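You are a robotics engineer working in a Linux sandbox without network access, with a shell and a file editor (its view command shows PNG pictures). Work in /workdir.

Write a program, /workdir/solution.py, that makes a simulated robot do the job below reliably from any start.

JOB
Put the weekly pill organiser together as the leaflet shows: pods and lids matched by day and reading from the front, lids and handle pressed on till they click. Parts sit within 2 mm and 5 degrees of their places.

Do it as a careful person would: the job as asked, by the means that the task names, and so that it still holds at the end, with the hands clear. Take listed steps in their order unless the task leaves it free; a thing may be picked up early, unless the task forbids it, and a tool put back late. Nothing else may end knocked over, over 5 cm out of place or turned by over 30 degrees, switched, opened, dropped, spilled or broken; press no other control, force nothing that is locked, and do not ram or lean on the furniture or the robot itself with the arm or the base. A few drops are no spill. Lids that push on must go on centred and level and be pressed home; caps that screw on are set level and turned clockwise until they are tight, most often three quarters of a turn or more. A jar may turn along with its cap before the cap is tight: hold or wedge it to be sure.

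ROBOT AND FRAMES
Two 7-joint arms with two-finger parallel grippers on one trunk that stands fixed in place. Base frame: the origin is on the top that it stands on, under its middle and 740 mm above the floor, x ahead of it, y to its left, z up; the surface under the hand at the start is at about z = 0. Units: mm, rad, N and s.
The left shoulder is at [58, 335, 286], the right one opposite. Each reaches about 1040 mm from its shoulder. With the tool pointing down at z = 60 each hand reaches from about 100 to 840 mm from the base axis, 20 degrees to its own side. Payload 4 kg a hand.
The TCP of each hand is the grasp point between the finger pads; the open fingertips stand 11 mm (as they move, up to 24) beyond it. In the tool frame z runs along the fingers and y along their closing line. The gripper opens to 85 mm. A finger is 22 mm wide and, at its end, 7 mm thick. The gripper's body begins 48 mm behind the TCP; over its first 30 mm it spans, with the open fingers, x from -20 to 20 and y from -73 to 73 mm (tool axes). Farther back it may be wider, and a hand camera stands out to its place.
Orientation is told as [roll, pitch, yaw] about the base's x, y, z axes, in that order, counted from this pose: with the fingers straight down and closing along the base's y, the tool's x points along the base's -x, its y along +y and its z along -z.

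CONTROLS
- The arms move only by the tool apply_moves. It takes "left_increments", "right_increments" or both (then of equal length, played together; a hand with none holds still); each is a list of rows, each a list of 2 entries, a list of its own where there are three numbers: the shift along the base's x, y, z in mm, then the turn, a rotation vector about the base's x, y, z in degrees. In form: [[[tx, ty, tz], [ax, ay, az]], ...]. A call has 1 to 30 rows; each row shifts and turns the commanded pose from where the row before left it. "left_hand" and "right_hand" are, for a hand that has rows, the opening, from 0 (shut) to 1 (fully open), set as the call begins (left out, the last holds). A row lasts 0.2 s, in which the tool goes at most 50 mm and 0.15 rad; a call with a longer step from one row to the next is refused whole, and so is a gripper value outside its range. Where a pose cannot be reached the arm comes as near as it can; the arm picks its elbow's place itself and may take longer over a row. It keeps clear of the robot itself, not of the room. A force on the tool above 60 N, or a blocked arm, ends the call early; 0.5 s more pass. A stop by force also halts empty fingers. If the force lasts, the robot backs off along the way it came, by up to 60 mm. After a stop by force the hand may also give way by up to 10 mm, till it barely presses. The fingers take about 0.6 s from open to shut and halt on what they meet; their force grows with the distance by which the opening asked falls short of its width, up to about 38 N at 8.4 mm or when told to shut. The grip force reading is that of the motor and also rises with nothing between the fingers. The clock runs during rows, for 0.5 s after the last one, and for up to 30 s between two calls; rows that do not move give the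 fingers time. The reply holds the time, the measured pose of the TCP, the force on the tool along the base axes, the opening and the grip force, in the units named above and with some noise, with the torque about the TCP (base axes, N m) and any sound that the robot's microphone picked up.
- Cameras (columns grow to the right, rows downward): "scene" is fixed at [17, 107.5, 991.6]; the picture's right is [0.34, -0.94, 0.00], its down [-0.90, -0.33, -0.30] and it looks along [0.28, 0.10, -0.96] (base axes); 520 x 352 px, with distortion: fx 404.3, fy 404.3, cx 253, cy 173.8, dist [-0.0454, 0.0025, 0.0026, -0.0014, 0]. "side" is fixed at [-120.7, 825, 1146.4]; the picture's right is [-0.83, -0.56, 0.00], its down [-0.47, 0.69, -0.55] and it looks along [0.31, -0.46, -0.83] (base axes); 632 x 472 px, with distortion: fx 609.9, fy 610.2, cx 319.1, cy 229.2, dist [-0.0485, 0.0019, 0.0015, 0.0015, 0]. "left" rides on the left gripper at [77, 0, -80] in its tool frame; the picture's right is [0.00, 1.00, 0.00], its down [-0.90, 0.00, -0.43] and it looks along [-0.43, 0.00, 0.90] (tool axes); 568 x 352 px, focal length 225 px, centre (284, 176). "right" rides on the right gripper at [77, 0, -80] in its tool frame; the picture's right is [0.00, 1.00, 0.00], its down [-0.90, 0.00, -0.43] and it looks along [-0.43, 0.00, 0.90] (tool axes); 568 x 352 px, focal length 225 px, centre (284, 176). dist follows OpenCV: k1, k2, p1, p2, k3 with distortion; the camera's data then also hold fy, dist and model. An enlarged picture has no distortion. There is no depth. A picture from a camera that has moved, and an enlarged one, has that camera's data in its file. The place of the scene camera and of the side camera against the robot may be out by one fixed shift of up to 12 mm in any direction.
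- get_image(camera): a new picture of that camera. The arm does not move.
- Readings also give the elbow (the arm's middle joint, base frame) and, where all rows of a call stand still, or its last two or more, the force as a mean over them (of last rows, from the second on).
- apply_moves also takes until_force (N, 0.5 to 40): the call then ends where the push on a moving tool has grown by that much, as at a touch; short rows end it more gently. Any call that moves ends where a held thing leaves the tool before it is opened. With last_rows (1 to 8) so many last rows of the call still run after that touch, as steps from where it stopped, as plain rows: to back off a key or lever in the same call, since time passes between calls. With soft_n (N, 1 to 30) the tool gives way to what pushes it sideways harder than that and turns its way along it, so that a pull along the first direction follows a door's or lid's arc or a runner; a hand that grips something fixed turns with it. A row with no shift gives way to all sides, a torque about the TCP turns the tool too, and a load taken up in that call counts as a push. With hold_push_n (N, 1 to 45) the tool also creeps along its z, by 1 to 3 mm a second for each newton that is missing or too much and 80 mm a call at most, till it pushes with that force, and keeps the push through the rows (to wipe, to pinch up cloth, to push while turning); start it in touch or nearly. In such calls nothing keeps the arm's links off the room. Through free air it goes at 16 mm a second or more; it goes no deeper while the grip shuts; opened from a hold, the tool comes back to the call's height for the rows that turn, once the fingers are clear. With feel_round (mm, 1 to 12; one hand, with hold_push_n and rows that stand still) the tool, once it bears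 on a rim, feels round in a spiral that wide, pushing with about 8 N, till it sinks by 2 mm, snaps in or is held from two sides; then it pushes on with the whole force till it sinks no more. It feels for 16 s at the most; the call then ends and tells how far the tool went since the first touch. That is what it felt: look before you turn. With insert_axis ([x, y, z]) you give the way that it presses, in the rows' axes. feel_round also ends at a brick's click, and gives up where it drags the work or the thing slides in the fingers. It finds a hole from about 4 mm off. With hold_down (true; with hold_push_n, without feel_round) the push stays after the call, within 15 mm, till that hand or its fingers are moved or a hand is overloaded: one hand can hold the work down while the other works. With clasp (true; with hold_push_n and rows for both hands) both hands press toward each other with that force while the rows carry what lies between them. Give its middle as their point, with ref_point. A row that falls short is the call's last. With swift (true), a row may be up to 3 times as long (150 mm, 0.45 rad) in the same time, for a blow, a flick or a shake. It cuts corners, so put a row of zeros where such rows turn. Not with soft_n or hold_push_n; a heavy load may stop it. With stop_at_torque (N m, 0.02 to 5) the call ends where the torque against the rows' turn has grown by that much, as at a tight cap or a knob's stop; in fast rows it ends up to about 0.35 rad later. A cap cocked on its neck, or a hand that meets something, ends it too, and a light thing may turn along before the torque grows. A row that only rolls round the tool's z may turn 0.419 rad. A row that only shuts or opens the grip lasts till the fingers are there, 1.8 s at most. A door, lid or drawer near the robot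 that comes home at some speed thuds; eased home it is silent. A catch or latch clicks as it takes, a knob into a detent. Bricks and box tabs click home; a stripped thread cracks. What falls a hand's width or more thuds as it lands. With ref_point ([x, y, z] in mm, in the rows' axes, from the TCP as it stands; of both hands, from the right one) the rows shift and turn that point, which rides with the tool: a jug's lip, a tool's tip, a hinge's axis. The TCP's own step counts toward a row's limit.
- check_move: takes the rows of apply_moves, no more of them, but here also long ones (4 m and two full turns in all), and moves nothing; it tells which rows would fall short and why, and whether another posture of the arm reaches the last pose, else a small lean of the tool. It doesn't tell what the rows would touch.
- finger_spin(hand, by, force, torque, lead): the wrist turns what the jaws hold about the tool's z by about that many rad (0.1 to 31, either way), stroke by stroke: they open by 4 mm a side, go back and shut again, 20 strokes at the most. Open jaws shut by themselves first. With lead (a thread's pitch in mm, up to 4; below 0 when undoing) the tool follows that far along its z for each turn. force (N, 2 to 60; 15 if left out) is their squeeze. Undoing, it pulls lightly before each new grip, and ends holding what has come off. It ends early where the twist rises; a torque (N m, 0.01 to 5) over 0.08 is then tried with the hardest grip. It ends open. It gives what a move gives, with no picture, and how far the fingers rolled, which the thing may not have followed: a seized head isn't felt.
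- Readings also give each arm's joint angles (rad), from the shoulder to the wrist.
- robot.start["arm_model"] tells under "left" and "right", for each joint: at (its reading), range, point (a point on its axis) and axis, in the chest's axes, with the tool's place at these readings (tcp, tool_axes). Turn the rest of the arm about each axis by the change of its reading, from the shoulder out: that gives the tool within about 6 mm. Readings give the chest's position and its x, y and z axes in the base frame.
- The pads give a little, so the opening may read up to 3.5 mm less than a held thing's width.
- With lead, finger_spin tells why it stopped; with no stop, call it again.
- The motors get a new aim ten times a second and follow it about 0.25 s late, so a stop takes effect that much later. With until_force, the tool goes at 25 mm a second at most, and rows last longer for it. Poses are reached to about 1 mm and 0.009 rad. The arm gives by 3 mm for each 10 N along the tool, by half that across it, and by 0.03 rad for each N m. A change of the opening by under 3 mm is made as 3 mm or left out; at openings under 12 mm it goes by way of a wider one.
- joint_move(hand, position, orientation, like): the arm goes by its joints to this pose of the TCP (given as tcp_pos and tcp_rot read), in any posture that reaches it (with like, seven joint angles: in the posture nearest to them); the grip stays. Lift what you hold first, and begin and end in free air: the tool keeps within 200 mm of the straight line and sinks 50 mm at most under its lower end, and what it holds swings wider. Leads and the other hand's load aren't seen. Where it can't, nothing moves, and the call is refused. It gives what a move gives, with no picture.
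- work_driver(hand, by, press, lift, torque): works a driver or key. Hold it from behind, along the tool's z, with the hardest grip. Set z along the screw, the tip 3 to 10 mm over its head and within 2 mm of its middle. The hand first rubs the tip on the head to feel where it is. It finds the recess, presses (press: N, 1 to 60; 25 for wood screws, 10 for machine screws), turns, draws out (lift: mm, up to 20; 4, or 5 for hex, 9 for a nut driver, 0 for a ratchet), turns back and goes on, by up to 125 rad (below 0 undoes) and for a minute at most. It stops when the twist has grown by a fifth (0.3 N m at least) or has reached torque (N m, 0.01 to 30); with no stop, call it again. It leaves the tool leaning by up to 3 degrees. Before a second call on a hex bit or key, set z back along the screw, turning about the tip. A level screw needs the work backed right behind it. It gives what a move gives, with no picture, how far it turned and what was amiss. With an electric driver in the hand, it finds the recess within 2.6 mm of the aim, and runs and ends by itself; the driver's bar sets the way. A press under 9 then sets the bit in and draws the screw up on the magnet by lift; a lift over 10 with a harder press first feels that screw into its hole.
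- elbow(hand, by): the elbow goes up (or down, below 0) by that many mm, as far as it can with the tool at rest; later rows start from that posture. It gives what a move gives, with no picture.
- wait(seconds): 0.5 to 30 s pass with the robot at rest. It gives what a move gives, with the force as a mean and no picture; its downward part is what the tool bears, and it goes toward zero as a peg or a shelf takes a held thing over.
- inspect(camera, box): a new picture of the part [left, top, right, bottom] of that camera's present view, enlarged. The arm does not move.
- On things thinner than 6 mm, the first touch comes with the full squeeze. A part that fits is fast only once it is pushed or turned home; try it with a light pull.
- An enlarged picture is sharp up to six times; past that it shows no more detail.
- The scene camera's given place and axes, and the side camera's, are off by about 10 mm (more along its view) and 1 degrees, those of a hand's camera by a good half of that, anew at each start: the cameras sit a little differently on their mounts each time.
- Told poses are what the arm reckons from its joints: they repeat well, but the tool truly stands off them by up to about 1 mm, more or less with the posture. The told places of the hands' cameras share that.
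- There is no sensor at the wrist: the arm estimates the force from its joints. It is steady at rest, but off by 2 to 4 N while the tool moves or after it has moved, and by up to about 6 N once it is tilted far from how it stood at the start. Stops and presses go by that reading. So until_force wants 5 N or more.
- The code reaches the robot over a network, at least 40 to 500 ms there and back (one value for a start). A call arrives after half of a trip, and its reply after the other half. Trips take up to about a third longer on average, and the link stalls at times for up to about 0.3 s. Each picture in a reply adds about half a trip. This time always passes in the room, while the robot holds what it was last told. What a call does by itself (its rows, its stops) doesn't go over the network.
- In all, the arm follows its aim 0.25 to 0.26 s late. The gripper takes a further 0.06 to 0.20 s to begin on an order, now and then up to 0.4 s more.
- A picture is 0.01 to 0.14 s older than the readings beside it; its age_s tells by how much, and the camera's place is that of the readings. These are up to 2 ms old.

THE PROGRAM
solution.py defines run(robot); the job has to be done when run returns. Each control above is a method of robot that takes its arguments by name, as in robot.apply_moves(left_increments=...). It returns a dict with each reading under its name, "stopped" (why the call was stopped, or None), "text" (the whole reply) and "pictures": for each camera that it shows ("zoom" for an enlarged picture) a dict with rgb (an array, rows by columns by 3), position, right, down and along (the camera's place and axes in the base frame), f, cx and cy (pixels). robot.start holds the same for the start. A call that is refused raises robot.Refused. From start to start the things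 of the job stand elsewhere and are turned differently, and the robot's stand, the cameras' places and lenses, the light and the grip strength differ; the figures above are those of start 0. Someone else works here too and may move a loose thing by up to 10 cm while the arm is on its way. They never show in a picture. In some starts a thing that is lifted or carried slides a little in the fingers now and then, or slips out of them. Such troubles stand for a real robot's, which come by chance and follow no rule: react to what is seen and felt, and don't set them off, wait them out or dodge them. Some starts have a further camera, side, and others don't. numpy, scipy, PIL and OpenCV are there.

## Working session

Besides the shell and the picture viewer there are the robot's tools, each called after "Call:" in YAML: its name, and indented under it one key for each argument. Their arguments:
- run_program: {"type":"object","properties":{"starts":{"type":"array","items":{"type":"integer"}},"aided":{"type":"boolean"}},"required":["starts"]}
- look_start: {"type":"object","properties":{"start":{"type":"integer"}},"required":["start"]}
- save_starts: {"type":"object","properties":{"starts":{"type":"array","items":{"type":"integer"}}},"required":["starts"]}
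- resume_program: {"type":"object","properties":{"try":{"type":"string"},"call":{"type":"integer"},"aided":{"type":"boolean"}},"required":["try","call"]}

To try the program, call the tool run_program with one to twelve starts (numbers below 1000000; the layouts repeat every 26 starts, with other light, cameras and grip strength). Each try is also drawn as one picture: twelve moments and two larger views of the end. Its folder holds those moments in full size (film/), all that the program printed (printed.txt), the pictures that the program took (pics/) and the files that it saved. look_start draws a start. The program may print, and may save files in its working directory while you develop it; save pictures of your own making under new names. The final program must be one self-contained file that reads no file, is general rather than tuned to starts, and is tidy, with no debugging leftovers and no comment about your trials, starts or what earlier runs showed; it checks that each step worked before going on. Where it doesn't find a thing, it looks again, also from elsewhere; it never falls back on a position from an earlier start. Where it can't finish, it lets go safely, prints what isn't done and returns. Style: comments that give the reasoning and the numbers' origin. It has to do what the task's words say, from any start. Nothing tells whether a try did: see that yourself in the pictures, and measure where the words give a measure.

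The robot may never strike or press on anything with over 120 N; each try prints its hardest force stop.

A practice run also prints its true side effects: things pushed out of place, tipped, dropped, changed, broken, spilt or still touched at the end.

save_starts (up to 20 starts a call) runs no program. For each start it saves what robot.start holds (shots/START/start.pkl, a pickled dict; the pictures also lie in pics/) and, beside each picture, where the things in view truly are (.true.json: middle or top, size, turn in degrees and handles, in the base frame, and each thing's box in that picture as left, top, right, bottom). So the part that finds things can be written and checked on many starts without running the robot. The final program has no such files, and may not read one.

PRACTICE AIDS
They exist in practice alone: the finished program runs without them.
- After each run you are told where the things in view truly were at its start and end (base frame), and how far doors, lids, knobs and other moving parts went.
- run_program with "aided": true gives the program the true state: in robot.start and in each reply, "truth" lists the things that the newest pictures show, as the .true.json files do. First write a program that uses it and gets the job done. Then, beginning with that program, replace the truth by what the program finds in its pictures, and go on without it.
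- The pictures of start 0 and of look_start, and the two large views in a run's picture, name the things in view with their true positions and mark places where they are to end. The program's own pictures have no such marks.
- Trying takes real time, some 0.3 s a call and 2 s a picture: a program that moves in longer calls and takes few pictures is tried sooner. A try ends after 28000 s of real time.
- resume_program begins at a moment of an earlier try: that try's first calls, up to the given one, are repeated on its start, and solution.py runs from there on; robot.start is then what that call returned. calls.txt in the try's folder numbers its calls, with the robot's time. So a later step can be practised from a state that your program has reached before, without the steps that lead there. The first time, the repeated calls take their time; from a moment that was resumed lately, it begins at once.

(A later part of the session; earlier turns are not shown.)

```bash
cd /workdir/dev; cat src/40_room.py src/50_arm.py src/60_bench.py
```

```text
# ---------------------------------------------------------------- free space

@lru_cache
def hand_points(opening):
    """Points on the hand in the tool's frame, and the gap that each is to keep."""
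    boxes = finger_boxes(opening)
    fingers = np.r_[skin(boxes[:4], 7.5), skin(boxes[4:6], 14)]
    wrist = skin([WRIST], 24)
    wrist[:, :2] = 46 * unit(wrist[:, :2])
    bulk = np.r_[skin([boxes[6], HAND_CAMERA], 19), wrist]
    return np.r_[fingers, bulk], np.r_[np.full(len(fingers), 1.5), np.full(len(bulk), 5)]


def trunk_distance(points):
    """Distance from the robot's fixed parts, of which the columns and the foot are round."""
    gaps = [box_distance(block, points) for block in TRUNK]
    for i, block in enumerate(TRUNK[:3]):
        radius = np.linalg.norm((points - block.mean(0))[..., :2], axis=-1)
        gaps[i] = np.maximum(gaps[i], radius - np.ptp(block[:, 0]) / 2)
    return np.min(gaps, 0)


class Room:
    """Whatever else stands on the table, as a map of heights.

    A column of space counts as taken up to where the table has been seen through it.
    """

    CELL = 10

    def __init__(self):
        # The leaflet, the tallest thing on the table, ends below the top layer.
        self.cells = grid(np.arange(-250, 900, self.CELL), np.arange(-950, 950, self.CELL),
                          np.arange(5, 280, self.CELL)).astype(np.float32)
        self.taken = np.ones(self.cells.shape[:3], bool)
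        self.fields = None

    def keep(self, which):
        self.taken[self.taken] = which
        self.taken = np.logical_and.accumulate(self.taken, 2)
        self.fields = None

    def carve(self, view, doubt=0):
        """Frees what a picture sees through; its aim may be off by `doubt` pixels."""
        mask = view.table_mask()
        if doubt:
            mask = ndimage.binary_erosion(mask, iterations=doubt)
        pixels = view.project(self.cells[self.taken])
        self.keep(~(view.frames(pixels) & sample(mask, pixels, False)))

    def explain(self, distance, rim=14):
        """Frees the cells that a known thing accounts for, with its blurred or shaded rim."""
        self.keep(distance(self.cells[self.taken]) > rim)

    def distances(self):
        """Each cell's distance from what is taken, and from the table's edge."""
        def depth(inside):
            edt = ndimage.distance_transform_edt
            return (edt(inside) - edt(~inside) - 0.5) * self.CELL

        labels, _ = ndimage.label(self.taken, np.ones((3, 3, 3)))
        specks = (np.bincount(labels.ravel()) <= 5)[labels]
        table = np.zeros(labels.shape[:2], np.uint8)
        seen = np.argwhere(~self.taken[..., 0])[:, ::-1].astype(np.int32)
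        cv2.fillConvexPoly(table, cv2.convexHull(seen), 1)
        return depth(~self.taken | specks), depth(table > 0)

    def distance(self, points):
        """Distance from what is taken; a wall may stand wherever the table ends."""
        self.fields = self.fields or self.distances()
        index = ((points - self.cells[0, 0, 0]) / self.CELL).T
        thing, wall = (ndimage.map_coordinates(field, index[:field.ndim], order=1, mode="nearest")
                       for field in self.fields)
        above = points[:, 2] - self.cells[0, 0, -1, 2]
        return np.minimum(np.maximum(thing, above), wall - 15)



# ---------------------------------------------------------------------- arms

DOWN = np.diag([-1.0, 1.0, -1.0])  # the tool's axes at roll = pitch = yaw = 0
ROW_SHIFT, ROW_TURN, MAX_ROWS = 45, 0.14, 30  # just inside the limits of apply_moves
STILL = [[0.0, 0.0, 0.0], [0.0, 0.0, 0.0]]
# Shoulder to wrist: the elbow folds to 243 mm and stretches to 735 mm.
REACH = (255, 712)
MAX_TWIST = 168 * DEG  # the last joint ends at 175 degrees


def upright(x, y, z, yaw):
    """The tool pointing down."""
    return frame((x, y, z), turn(yaw * Z) @ DOWN)


def lean_and_yaw(pose):
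    """Splits the tool's orientation into a yaw and the lean that follows it."""
    axis = np.cross(-Z, pose[:3, 2])
    lean = unit(axis) * np.arctan2(np.linalg.norm(axis), -pose[2, 2])
    return lean, yaw_of(turn(-lean) @ pose[:3, :3] @ DOWN)


def rows_along(poses, step=ROW_SHIFT, angle=ROW_TURN):
    """The rows that lead from the first pose through the others."""
    rows = []
    for a, b in zip(poses, poses[1:]):
        shift, spin = b[:3, 3] - a[:3, 3], rotvec_of(b[:3, :3] @ a[:3, :3].T)
        n = int(np.ceil(max(np.linalg.norm(shift) / step, np.linalg.norm(spin) / angle) - 1e-4))
        rows += [[(shift / n).tolist(), (spin / n / DEG).tolist()] for _ in range(n)]
    return rows


class Arm:
    """One arm: its readings, its commanded pose and its reach."""

    def __init__(self, robot, readings, name):
        self.robot, self.readings, self.name = robot, readings, name
        model = robot.start["arm_model"][name]
        chest = frame(readings["chest position"], np.array(readings["chest axes"]).T)
        joints = apply(chest, model["point"])
        self.shoulder = np.r_[joints[0, :2], joints[1, 2]]
        self.side = np.sign(self.shoulder[1])
        self.upper = np.linalg.norm(joints[3] - joints[1])
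        self.fore = np.linalg.norm(joints[5] - joints[3])
        self.hand = np.linalg.norm(apply(chest, model["tcp"]) - joints[5])
        upright_third = turn(-model["at"][1] * np.array(model["axis"][1])) @ model["axis"][2]
        self.third_axis = float(np.sign(upright_third @ model["axis"][0]))
        self.last_axis = np.sign(np.dot(model["axis"][6], model["tool_axes"][2]))
        self.aim = self.pose  # rows add to the commanded pose, not to the measured one
        self.camera = Camera()
        self.first_view = View(robot.start["pictures"][name], self.camera, self)
        self.load = None  # the part in the fingers
        self.span = 0.0  # the opening with which they took it
        self.snaps = 0  # how many the microphone has picked up

    @property
    def pose(self):
        angles = self.readings[self.name + "_tcp_rot"]
        return frame(self.readings[self.name + "_tcp_pos"],
                     Rotation.from_euler("xyz", angles).as_matrix() @ DOWN)

    @property
    def opening(self):
        return self.readings[self.name + "_width"]

    def wrist(self, pose):
        """The wrist's centre, counted from the shoulder."""
        return pose[:3, 3] - self.hand * pose[:3, 2] - self.shoulder

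    def elbow(self, pose):
        """The elbow at its highest, counted from the shoulder."""
        wrist = self.wrist(pose)
        span = np.clip(np.linalg.norm(wrist), *REACH)
        ahead = unit(wrist)
        along = (self.upper ** 2 - self.fore ** 2 + span ** 2) / (2 * span)
        return along * ahead + np.sqrt(self.upper ** 2 - along ** 2) * unit(Z - ahead[2] * ahead)

    def twist(self, pose):
        """The last joint's angle with the elbow up; 0 with the camera outward."""
        forearm = pose[:3, :3].T @ (self.wrist(pose) - self.elbow(pose))
        return np.arctan2(forearm[1], forearm[0])

    def reaches(self, pose):
        return (REACH[0] <= np.linalg.norm(self.wrist(pose)) <= REACH[1]
                and abs(self.twist(pose)) <= MAX_TWIST)

    def drawn_in(self, pose):
        """The pose, shifted level toward or away from the shoulder till it is in reach."""
        wrist = self.wrist(pose)
        radius = np.hypot(*wrist[:2])
        limits = np.sqrt(np.maximum(np.square(REACH) - wrist[2] ** 2, 120 ** 2)) + (0.1, -0.1)
        return shifted(pose, unit(wrist * (1, 1, 0)) * (np.clip(radius, *limits) - radius))

    def sweep(self, start, goal):
        """Poses from start to goal that stay in reach and never overwind the wrist."""
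        (lean0, yaw0), (lean1, yaw1) = lean_and_yaw(start), lean_and_yaw(goal)
        bearing0, bearing1 = (np.arctan2(*self.wrist(p)[1::-1]) for p in (start, goal))
        # With the elbow swung aside the twist can pass half a turn; the joint tells which way.
        joint = -self.last_axis * self.readings[self.name + "_joint angles"][6]
        twist0 = joint + wrap(self.twist(start) - joint)
        rough = self.twist(goal) - twist0 + bearing1 - bearing0
        spin = rough + wrap(yaw1 - yaw0 - rough)
        shift = goal[:3, 3] - start[:3, 3]
        n = int(max(np.linalg.norm(shift) / ROW_SHIFT,
                    np.hypot(spin, np.linalg.norm(lean1 - lean0)) / ROW_TURN) * 1.15) + 1
        poses = []
        for s in np.arange(1, n) / n:
            lean = turn(lean0 + s * (lean1 - lean0))
            pose = self.drawn_in(frame(start[:3, 3] + s * shift, lean @ DOWN))
            detour = np.arctan2(*self.wrist(pose)[1::-1]) - bearing0 - s * (bearing1 - bearing0)
            poses.append(pose @ flat(0, 0, 0, -(yaw0 + s * spin + detour)))
        return poses + [goal]

    def allows(self, poses):
        """Asks the robot whether it can follow the poses, clear of itself."""
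        if len(poses) > MAX_ROWS:
            poses = [poses[i] for i in np.linspace(0, len(poses) - 3, MAX_ROWS - 2, dtype=int)
                     ] + poses[-2:]
        rows = rows_along([self.aim] + poses, 1000, np.pi) or [STILL]
        try:
            reply = self.robot.check_move(**{self.name + "_increments": rows})
        except self.robot.Refused:
            return False
        return "would fall short" not in reply["text"]

    def play(self, rows, **options):
        """Runs rows, keeps track of the commanded pose and returns the last reply."""
        for first in range(0, len(rows), MAX_ROWS):
            batch = rows[first:first + MAX_ROWS]
            reply = self.robot.apply_moves(**{self.name + "_increments": batch}, **options)
            self.readings.update(reply)
            self.snaps += len(re.findall(r"heard:.*(?:snap|click)", reply["text"]))
            for shift, spin in batch:
                self.aim = frame(self.aim[:3, 3] + shift,
                                 turn(np.array(spin) * DEG) @ self.aim[:3, :3])
            cut = reply["stopped"] or "out of reach" in reply["text"]
            if "on the row's line" in reply["text"]:
                way = unit(np.array(batch[0][0]))
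                self.aim = shifted(self.aim, way * (way @ (self.pose - self.aim)[:3, 3]))
            elif cut or "hold_push_n" in options:
                self.aim = self.pose
            if self.load and ("left the tool" in reply["text"] or self.opening < self.span - 5):
                part, self.load = self.load, None
                part.lose()
                raise Trouble(f"the {part.name} slipped out of the fingers")
            if cut:
                break
        return reply

    def follow(self, *legs, step=ROW_SHIFT):
        """Moves through free air along lists of poses; a rest after each keeps the corner."""
        rows, end = [], self.aim
        for leg in legs:
            moves, end = rows_along([end] + leg, step), leg[-1]
            rows += moves + [STILL] * bool(moves)
        reply = self.play(rows or [STILL])
        distance, angle = gap(self.pose, end)
        if distance > 1.2 or angle > 0.012:  # more than the arm's own scatter
            self.aim = self.pose
        if reply["stopped"]:
            raise Trouble(reply["stopped"])
        if distance > 6 or angle > 3 * DEG:
            raise FellShort(f"the {self.name} hand fell {distance:.0f} mm short")

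    def back_off(self, by, step=ROW_SHIFT):
        """Moves off the work. A press leaves the commanded pose up to 20 mm under the true one."""
        goal = shifted(self.aim, by)
        reply = self.play(rows_along([self.aim, goal], step) + [STILL])
        if reply["stopped"]:
            raise Trouble(reply["stopped"])
        if gap(self.pose, goal)[0] > 1.2:
            self.aim = self.pose
            self.play(rows_along([self.aim, goal]) + [STILL])

    def lower(self, goal):
        """Goes slowly down to a pose or onto something; returns the height left over."""
        for _ in range(4):  # the estimated force can jump in free air, so a touch is tried twice
            before = self.pose[2, 3]
            reply = self.play(rows_along([self.aim, goal], 3) or [STILL], until_force=7)
            left = self.pose[2, 3] - goal[2, 3]
            if not reply["stopped"] or left < 1.5 or before - self.pose[2, 3] < 1.5:
                break
        return left

    def press(self, force, **options):
        """Pushes straight down; 1.6 s lets the force build up."""
        self.play([STILL] * 8, hold_push_n=force, insert_axis=[0, 0, -1], **options)

    def set_opening(self, width):
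        self.play([STILL], **{self.name + "_hand": float(np.clip(width / 85, 0, 1))})

    def keep_elbow_up(self):
        """The elbow drifts aside over many moves, and the reach with it."""
        sag = self.shoulder[2] + self.elbow(self.pose)[2] - self.readings[self.name + "_elbow"][2]
        if sag > 35:
            with suppress(self.robot.Refused):
                self.readings.update(self.robot.elbow(hand=self.name, by=float(sag)))
                self.aim = self.pose

    def unwind(self):
        """With the upper arm upright, joints 1 and 3 share an axis and can trade their angles."""
        joints = self.readings[self.name + "_joint angles"]
        if abs(joints[2]) > 0.4:
            like = [joints[0] + self.third_axis * joints[2], 0, 0, joints[3], 0, *joints[5:]]
            with suppress(self.robot.Refused):
                self.readings.update(self.robot.joint_move(
                    hand=self.name, position=self.readings[self.name + "_tcp_pos"],
                    orientation=self.readings[self.name + "_tcp_rot"], like=like))
                self.aim = self.pose

    def view_from(self, pose):
        return self.first_view.moved(pose, self.opening)

    def look(self, at=None):
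        """Takes a picture, enlarged round the points if some are given."""
        if at is None:
            return View(self.robot.get_image(camera=self.name)["pictures"][self.name],
                        self.camera, self)
        view = self.view_from(self.pose)
        pixels = view.project(at)
        size = view.size * np.clip(((np.ptp(pixels, axis=0) + 16) / view.size).max(), 1 / 5, 1)
        low = np.clip((pixels.min(0) + pixels.max(0) - size) / 2, 0, view.size - size)
        reply = self.robot.inspect(camera=self.name, box=np.r_[low, low + size].astype(int).tolist())
        return View(reply["pictures"]["zoom"], self.camera, self)


# ------------------------------------------------------------ getting about

HIGH = 330  # the height at which a hand clears everything on the table
TRAVEL_GAP = 8  # kept on top of the hand's own margins while it moves sideways


class Bench:
    """What is known about the table, and moves that keep clear of it."""

    def __init__(self, robot):
        self.robot = robot
        readings = dict(robot.start)
        self.arms = [Arm(robot, readings, name) for name in ("left", "right")]
        self.active = None  # the arm for which the other has made way
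        self.caddy = Part("caddy")
        self.parts = [Part(kind, day) for kind in ("pod", "lid") for day in range(7)]
        self.parts.append(Part("handle"))
        self.room = Room()

    def things(self, but=None):
        """The parts whose place is known."""
        return [p for p in [self.caddy] + self.parts if not p.in_doubt and p is not but]

    def free_around(self, points, but=None):
        """Each point's distance from the nearest obstacle."""
        gaps = np.minimum(self.room.distance(points), trunk_distance(points) - 3)
        low = points[:, 2] < 120
        for thing in self.things(but):
            if but is None or thing.carrier is not but:
                extra = 3 if thing.kind == "handle" else 0  # the lightest touch tips it over
                gaps[low] = np.minimum(gaps[low], thing.distance(points[low]) - extra)
        return gaps

    def clearance(self, poses, opening, load=None, but=None):
        """The least gap that the hand and its load have to spare at these poses."""
        points, margins = hand_points(round(opening))
        if load:
            carried = apply(load.local, skin(load.boxes, 9))
            points, margins = np.r_[points, carried], np.r_[margins, np.zeros(len(carried))]
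        cloud = np.concatenate([apply(pose, points) for pose in poses])
        gaps = np.minimum(self.free_around(cloud, load or but), cloud[:, 2] + 1)
        return (gaps - np.tile(margins, len(poses))).min()

    def route(self, arm, goal, then=()):
        """The legs up, across and down to a goal from which the arm can go on, or None.

        The lowest way is taken, so that a part that slips doesn't fall far.
        """
        def spare(poses):
            return self.clearance(poses, arm.opening, arm.load)

        def climb(pose, height, slant):
            way = pose[:3, 2] / pose[2, 2] if slant else Z
            rise = max(height - pose[2, 3], 0)
            top = arm.drawn_in(shifted(pose, Z * rise + (way - Z) * min(rise, 110)))
            return [shifted(pose, s * (top - pose)[:3, 3])
                    for s in np.linspace(0, 1, int(rise / 20) + 2)]

        ends = arm.aim, goal
        floors = [min(0, spare([end])) - 1 for end in ends]
        need = min(TRAVEL_GAP, spare(climb(arm.aim, HIGH, False)[-1:]) - 1)
        leaning = min(-end[2, 2] for end in ends) < np.cos(5 * DEG)
        height, ceiling = min(end[2, 3] for end in ends), HIGH + 90
        while height <= ceiling:
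            step = 15 if height < 150 else 30
            for slant in (False, True)[:1 + leaning]:
                up, down = (climb(end, height, slant) for end in ends)
                if not arm.reaches(down[-1]) or spare(up) < floors[0] or spare(down) < floors[1]:
                    continue
                across = arm.sweep(up[-1], down[-1])
                halves = [shifted(a, (b - a)[:3, 3] / 2) for a, b in zip(up[-1:] + across, across)]
                if spare(across + halves + up[-1:]) >= need:
                    if arm.allows([up[-1], *across, goal, *then]):
                        return up[-1:], across, [goal]
                    step = 70
            height += step
        return None

    def go_to(self, arm, goal):
        """Takes a hand to a pose; tells whether it got there."""
        for _ in range(2):  # on a long way the elbow may end up elsewhere than in the check
            if not (legs := self.route(arm, goal)):
                break
            try:
                arm.follow(*legs)
            except FellShort:
                legs = None
            arm.keep_elbow_up()
            if legs:
                return True
        return False

    def go_to_first(self, arm, poses):
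        """Goes to the first of the poses that can be reached; tells whether there was one."""
        clear = (pose for pose in poses if arm.reaches(pose)
                 and self.clearance([pose], arm.opening, arm.load) >= TRAVEL_GAP)
        return any(self.go_to(arm, pose) for pose in itertools.islice(clear, 30))

    def travel(self, arm, goal):
        if not self.go_to(arm, goal):
            raise Trouble(f"the {arm.name} hand has no clear way")

    def station(self, arm, x, y):
        """Takes a hand high above the table, as near to a spot as it can get."""
        spots = grid(np.arange(-100, 600, 50), np.arange(-800, 801, 50), [HIGH]).reshape(-1, 3)
        spots = spots[np.argsort(np.hypot(spots[:, 0] - x, spots[:, 1] - y))]
        inward = arm.shoulder - spots
        return self.go_to_first(arm, (upright(*spot, np.arctan2(way[1], way[0]))
                                      for spot, way in zip(spots, inward) if np.hypot(*way[:2]) > 230))

    def park(self, arm):
        """Swings a hand outward, to 310 mm from its shoulder, where the upper arm is upright."""
        bearings = arm.side * np.arange(80, -60, -10) * DEG
        if self.go_to_first(arm, (flat(*arm.shoulder[:2], 0, bearing) @ upright(310, 0, HIGH, np.pi)
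                                  for bearing in bearings)):
            arm.unwind()
        else:
            self.station(arm, 100, arm.side * 700)

    def engage(self, arm):
        """Moves the other arm out of the way."""
        if self.active is not arm:
            self.arms.sort(key=lambda other: other is not arm)
            self.park(self.arms[1])
            self.active = arm

    def face(self, arm, points, height, wanted=lambda view: True, but=None):
        """Takes the camera to a place that shows the points; tells whether there is one."""
        self.engage(arm)
        middle, here, options = points.mean(0), arm.aim, []
        for yaw, dx, dy, z in itertools.product(
                np.arange(12) * 30 * DEG, (50, -10, -80, -170), (0, 70, -70, 140, -140, 230, -230),
                (height, min(height + 90, HIGH))):
            pose = upright(*middle[:2], z, yaw) @ frame((-dx, -dy, 0))
            distance, angle = gap(here, pose)
            cost = (np.hypot(dx - 30, dy) + 1.5 * z + 0.3 * distance + 40 * angle
                    + 15 * abs(arm.twist(pose)))
            options.append((cost, pose))
        views = (arm.view_from(pose) for _, pose in sorted(options, key=lambda option: option[0])
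                 if arm.reaches(pose))
        return self.go_to_first(arm, (
            view.fingers[0] for view in views
            if wanted(view) and view.frames(view.project(points), 15).all()
            and view.sees(points, self.things(but)).all()))
```

```bash
cd /workdir/dev; cat src/65_plan.py
```

```text
# ------------------------------------------------------------- choosing grips

FINGER_ROOM = 10  # the fingers open this much wider than the part, or half that in a tight spot
# tool: its pose in the part's frame. up: the part's axis that is up when it is put down.
Grip = namedtuple("Grip", "tool width cost up room", defaults=[FINGER_ROOM])
Plan = namedtuple("Plan", "part arm grip spot")  # spot: a pose on the table, or None for the seat

PADS = 18 * Z  # where the pads bear on a part, in the tool's frame
APPROACH = 40  # the last picture is taken this far above a grip or a seat
# How far the pads reach down a part: those on a pod must end above the caddy, those on
# a lid above the pod, and the handle's bar goes well inside them.
BITE = {"caddy": 12, "pod": 12, "lid": 6.7, "handle": 16}


def grips_of(part, up):
    """Yields the ways to take a part between two opposite faces, with that axis of it up.

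    Costs are in degrees of lean.
    """
    longest = nearest_axis(np.ptp(part.bounds, axis=0))
    pad = grid(np.linspace(-11, 11, 23), [0], np.linspace(-36, 0, 37)).reshape(-1, 3)
    for closing, lean in itertools.product((X, Y, Z, -X, -Y, -Z),
                                           (0, 12, -12, 24, -24, 35, -35, 45, -45)):
        if closing @ up:
            continue
        side = np.cross(closing, up)
        rotation = turn(lean * DEG * closing) @ np.c_[-side, closing, -up]
        # Leaning 45 degrees one way and then the other, the hand rolls a part a quarter over.
        next_up = np.sign(lean) * side
        rolls = abs(lean) == 45 and (next_up[2] == 1 or up[2] == -1 and closing @ longest != 0)
        for block in part.boxes[1:] if rolls and part.kind == "handle" else part.boxes[:1]:
            size, middle = np.ptp(block, axis=0), block.mean(0)
            width, height = size @ np.abs(closing), size @ np.abs(up)
            if width + FINGER_ROOM > 85 or part.kind == "lid" and closing[2]:  # not on its plug
                continue
            face = (pad + Z * tip_reach(width)) @ rotation.T
            if rolls:  # the pads end just above the table, before and after
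                shift = sum(way * (2 - size @ np.abs(way) / 2 - (face @ way).min())
                            for way in (up, next_up))
                # With its camera underneath, the hand needs a lot of bare table to put it down.
                yield Grip(frame(middle + shift, rotation), width,
                           100 * (rotation[:, 0] @ next_up < 0), next_up)
                continue
            shift = up * (height / 2 - BITE[part.kind] - (face @ up).min())
            bearing = face[np.abs((face + shift) @ up) < height / 2].mean(0)
            for offset in (0, 60, -60, 120, -120) if part.kind == "caddy" else (0,):
                yield Grip(frame(middle + shift + side * (offset - bearing @ side), rotation),
                           width, abs(lean) + abs(offset) / 10 + 500 * (up[2] < 1), up)


def way_in(tool):
    """The direction nearest to straight up in which the pads slide off a part."""
    return unit(Z - tool[2, 1] * tool[:3, 1])


class Planner:
    """Chooses the arm and grip for a part, and a stop on the table if no one grip will do."""

    STOP_COST = 30

    def __init__(self, bench, part):
        self.bench, self.part = bench, part
        self.seat = bench.caddy.pose @ part.seat
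        self.gaps, self.verdicts = {}, {}

    def cost(self, arm, grip, place):
        """How awkward a grip is with the part at a place; inf if it is ruled out."""
        tool = place @ grip.tool
        poses = [shifted(tool, way_in(tool) * rise) for rise in (0, 15, APPROACH)]
        if not (arm.reaches(tool) and arm.reaches(poses[-1])):
            return np.inf
        if (key := (tool.tobytes(), grip.room)) not in self.gaps:
            self.gaps[key] = self.bench.clearance(poses, grip.width + grip.room, but=self.part)
        if (spare := self.gaps[key]) < -1:
            return np.inf
        span = np.linalg.norm(arm.wrist(tool))
        return (3 * max(0, 5 - spare) + 40 * max(0, -spare) + 0.3 * max(0, REACH[0] + 15 - span)
                + 0.25 * arm.twist(tool) ** 4 + 30 * abs(tool[2, 1]))

    def confirmed(self, arm, grip, place):
        """Whether the robot itself finds the grip possible, with the other arm aside."""
        goal = place @ grip.tool
        key = arm.name, goal.tobytes()
        if key not in self.verdicts:
            self.bench.engage(arm)
            legs = self.bench.route(arm, shifted(goal, way_in(goal) * APPROACH), [goal])
            self.verdicts[key] = bool(legs)
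        return self.verdicts[key]

    def spots(self, away_from):
        """Some free spots on the table, roomy and near the part's way."""
        points = grid(np.arange(60, 600, 15), np.arange(-660, 661, 15), [12]).reshape(-1, 3)
        room = self.bench.free_around(points, self.part)
        if away_from is not None:
            room[np.linalg.norm(points - away_from, axis=1) < 130] = 0
        detour = sum(np.linalg.norm(points - p[:3, 3], axis=1) for p in (self.part.pose, self.seat))
        spans = [np.linalg.norm((points - arm.shoulder)[:, :2], axis=1) for arm in self.bench.arms]
        shared = (np.min(spans, 0) > REACH[0]) & (np.max(spans, 0) < REACH[1] - 20)
        ample = 70 if self.part.up[2] == 1 else 170  # for fingers, or for a hand that leans
        score = np.where(room > 42, 8 * np.minimum(room, ample) - detour + 400 * shared, -np.inf)
        for _ in range(8):
            if score.max() > -np.inf:
                spot = points[score.argmax()]
                score[np.linalg.norm(points - spot, axis=1) < 50] = -np.inf
                yield spot

    def room_at(self, place):
        return self.bench.free_around(apply(place, skin(self.part.boxes, 9)), self.part).min()

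    def cost_of_taking(self, arm, grip):
        return self.cost(arm, grip, self.part.pose) + 3 * (arm is not self.bench.active)

    @cached_property
    def takes(self):
        """The best ways to pick the part up, as (cost, arm, grip)."""
        part = self.part
        if (arm := part.carrier) in self.bench.arms:
            return [(0, arm, Grip(inverse(part.local), arm.opening, 0, part.up))]
        grips = [grip for up in (X, Y, Z, -X, -Y, -Z) if part.pose[2, :3] @ up > 0.45
                 for grip in grips_of(part, up)]
        if not part.lies_flat:  # the pads may meet it a little askew: they square it as they shut
            cants = [frame(PADS, turn(angle * DEG * X)) @ frame(-PADS) for angle in (12, -12)]
            grips += [grip._replace(tool=grip.tool @ cant, cost=grip.cost + 50)
                      for grip in grips for cant in cants]
        else:
            grips += [grip._replace(room=FINGER_ROOM / 2, cost=grip.cost + 50) for grip in grips]
        options = [(self.cost_of_taking(arm, grip) + grip.cost / 2, arm, grip)
                   for arm in self.bench.arms for grip in grips]
        possible = (take for take in cheapest(options) if self.confirmed(*take[1:], part.pose))
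        return list(itertools.islice(possible, 2 if part.stands else 5))

    def to_table(self, onward=None, away_from=None):
        """A plan that leaves the part on a free spot, where an onward arm and grip can take it.

        One that won't be upright yet goes where it can be rolled on.
        """
        options = []
        for rank, spot in enumerate(self.spots(away_from)):
            here = []
            for (cost, arm, grip), yaw in itertools.product(self.takes, np.arange(12) * 30 * DEG):
                place = self.part.grounded(flat(*spot, yaw) @ frame(rotation=levelling(grip.up)))
                if onward and self.cost(*onward, place) > 15 or self.room_at(place) < 12:
                    continue
                cost += 5 * rank + self.cost(arm, grip, place)
                ways = [onward or (arm, grip)]
                if grip.up[2] < 1 and cost < np.inf:
                    ways = [(other, roll) for roll in grips_of(self.part, grip.up)
                            if not roll.up @ grip.up for other in self.bench.arms]
                here += [(cost + self.cost(*way, place) + way[1].cost, arm, grip, way, place)
                         for way in ways]
            options += cheapest(here)[:3]
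        for _, arm, grip, way, place in cheapest(options):
            if self.confirmed(arm, grip, place) and self.confirmed(*way, place):
                return Plan(self.part, arm, grip, place)
        return None

    @cached_property
    def puts(self):
        """The ways to hold the part at its seat, as (cost, arm, grip)."""
        # Between their neighbours, pods and lids can only be held by their ends.
        return cheapest((self.cost(arm, grip, self.seat) + grip.cost, arm, grip)
                        for arm in self.bench.arms for grip in grips_of(self.part, Z)
                        if abs(grip.tool[1, 1]) > 0.9)

    def seat_is_open(self):
        return any(self.confirmed(arm, grip, self.seat) for _, arm, grip in self.puts)

    def to_seat(self):
        """A plan that takes the part to its seat, or to a stop on the way there."""
        options = [(put + self.cost_of_taking(arm, grip), arm, grip, False)
                   for put, arm, grip in self.puts]
        options += [(put + self.STOP_COST, arm, grip, True) for put, arm, grip in self.puts]
        for _, arm, grip, with_stop in cheapest(options):
            if not self.confirmed(arm, grip, self.seat):
                continue
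            if with_stop and (plan := self.to_table((arm, grip))):
                return plan
            if not with_stop and self.confirmed(arm, grip, self.part.pose):
                return Plan(self.part, arm, grip, None)
        return None

    def to_clear(self, place):
        """A plan that puts aside the loose part nearest to a place, out of the fingers' way."""
        hull = apply(place, skin(self.part.boxes, 9))
        loose = [p for p in self.bench.parts if p is not self.part and p.carrier is None]
        for distance, other in cheapest((p.distance(hull).min(), p) for p in loose):
            if distance < 60 and (plan := Planner(self.bench, other).to_table(None, place[:3, 3])):
                return plan
        return None

    def to_slide(self, room_with):
        """A plan that slides the caddy to where room_with(its pose) is largest."""
        start, options = self.part.pose, []
        for bearing in np.arange(24) * 15 * DEG:
            for distance in (15, 30, 45):  # under 5 cm, it is still in its place
                place = shifted(start, distance * turn(bearing * Z)[:, 0])
                if self.room_at(place) < min(10, self.room_at(start)):
                    break
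                options.append((room_with(start) - room_with(place), place))
        for (loss, place), (_, arm, grip) in itertools.product(cheapest(options), self.takes):
            if loss < -5 and self.cost(arm, grip, place) < np.inf and self.confirmed(arm, grip, place):
                return Plan(self.part, arm, grip, place)
        return None
```

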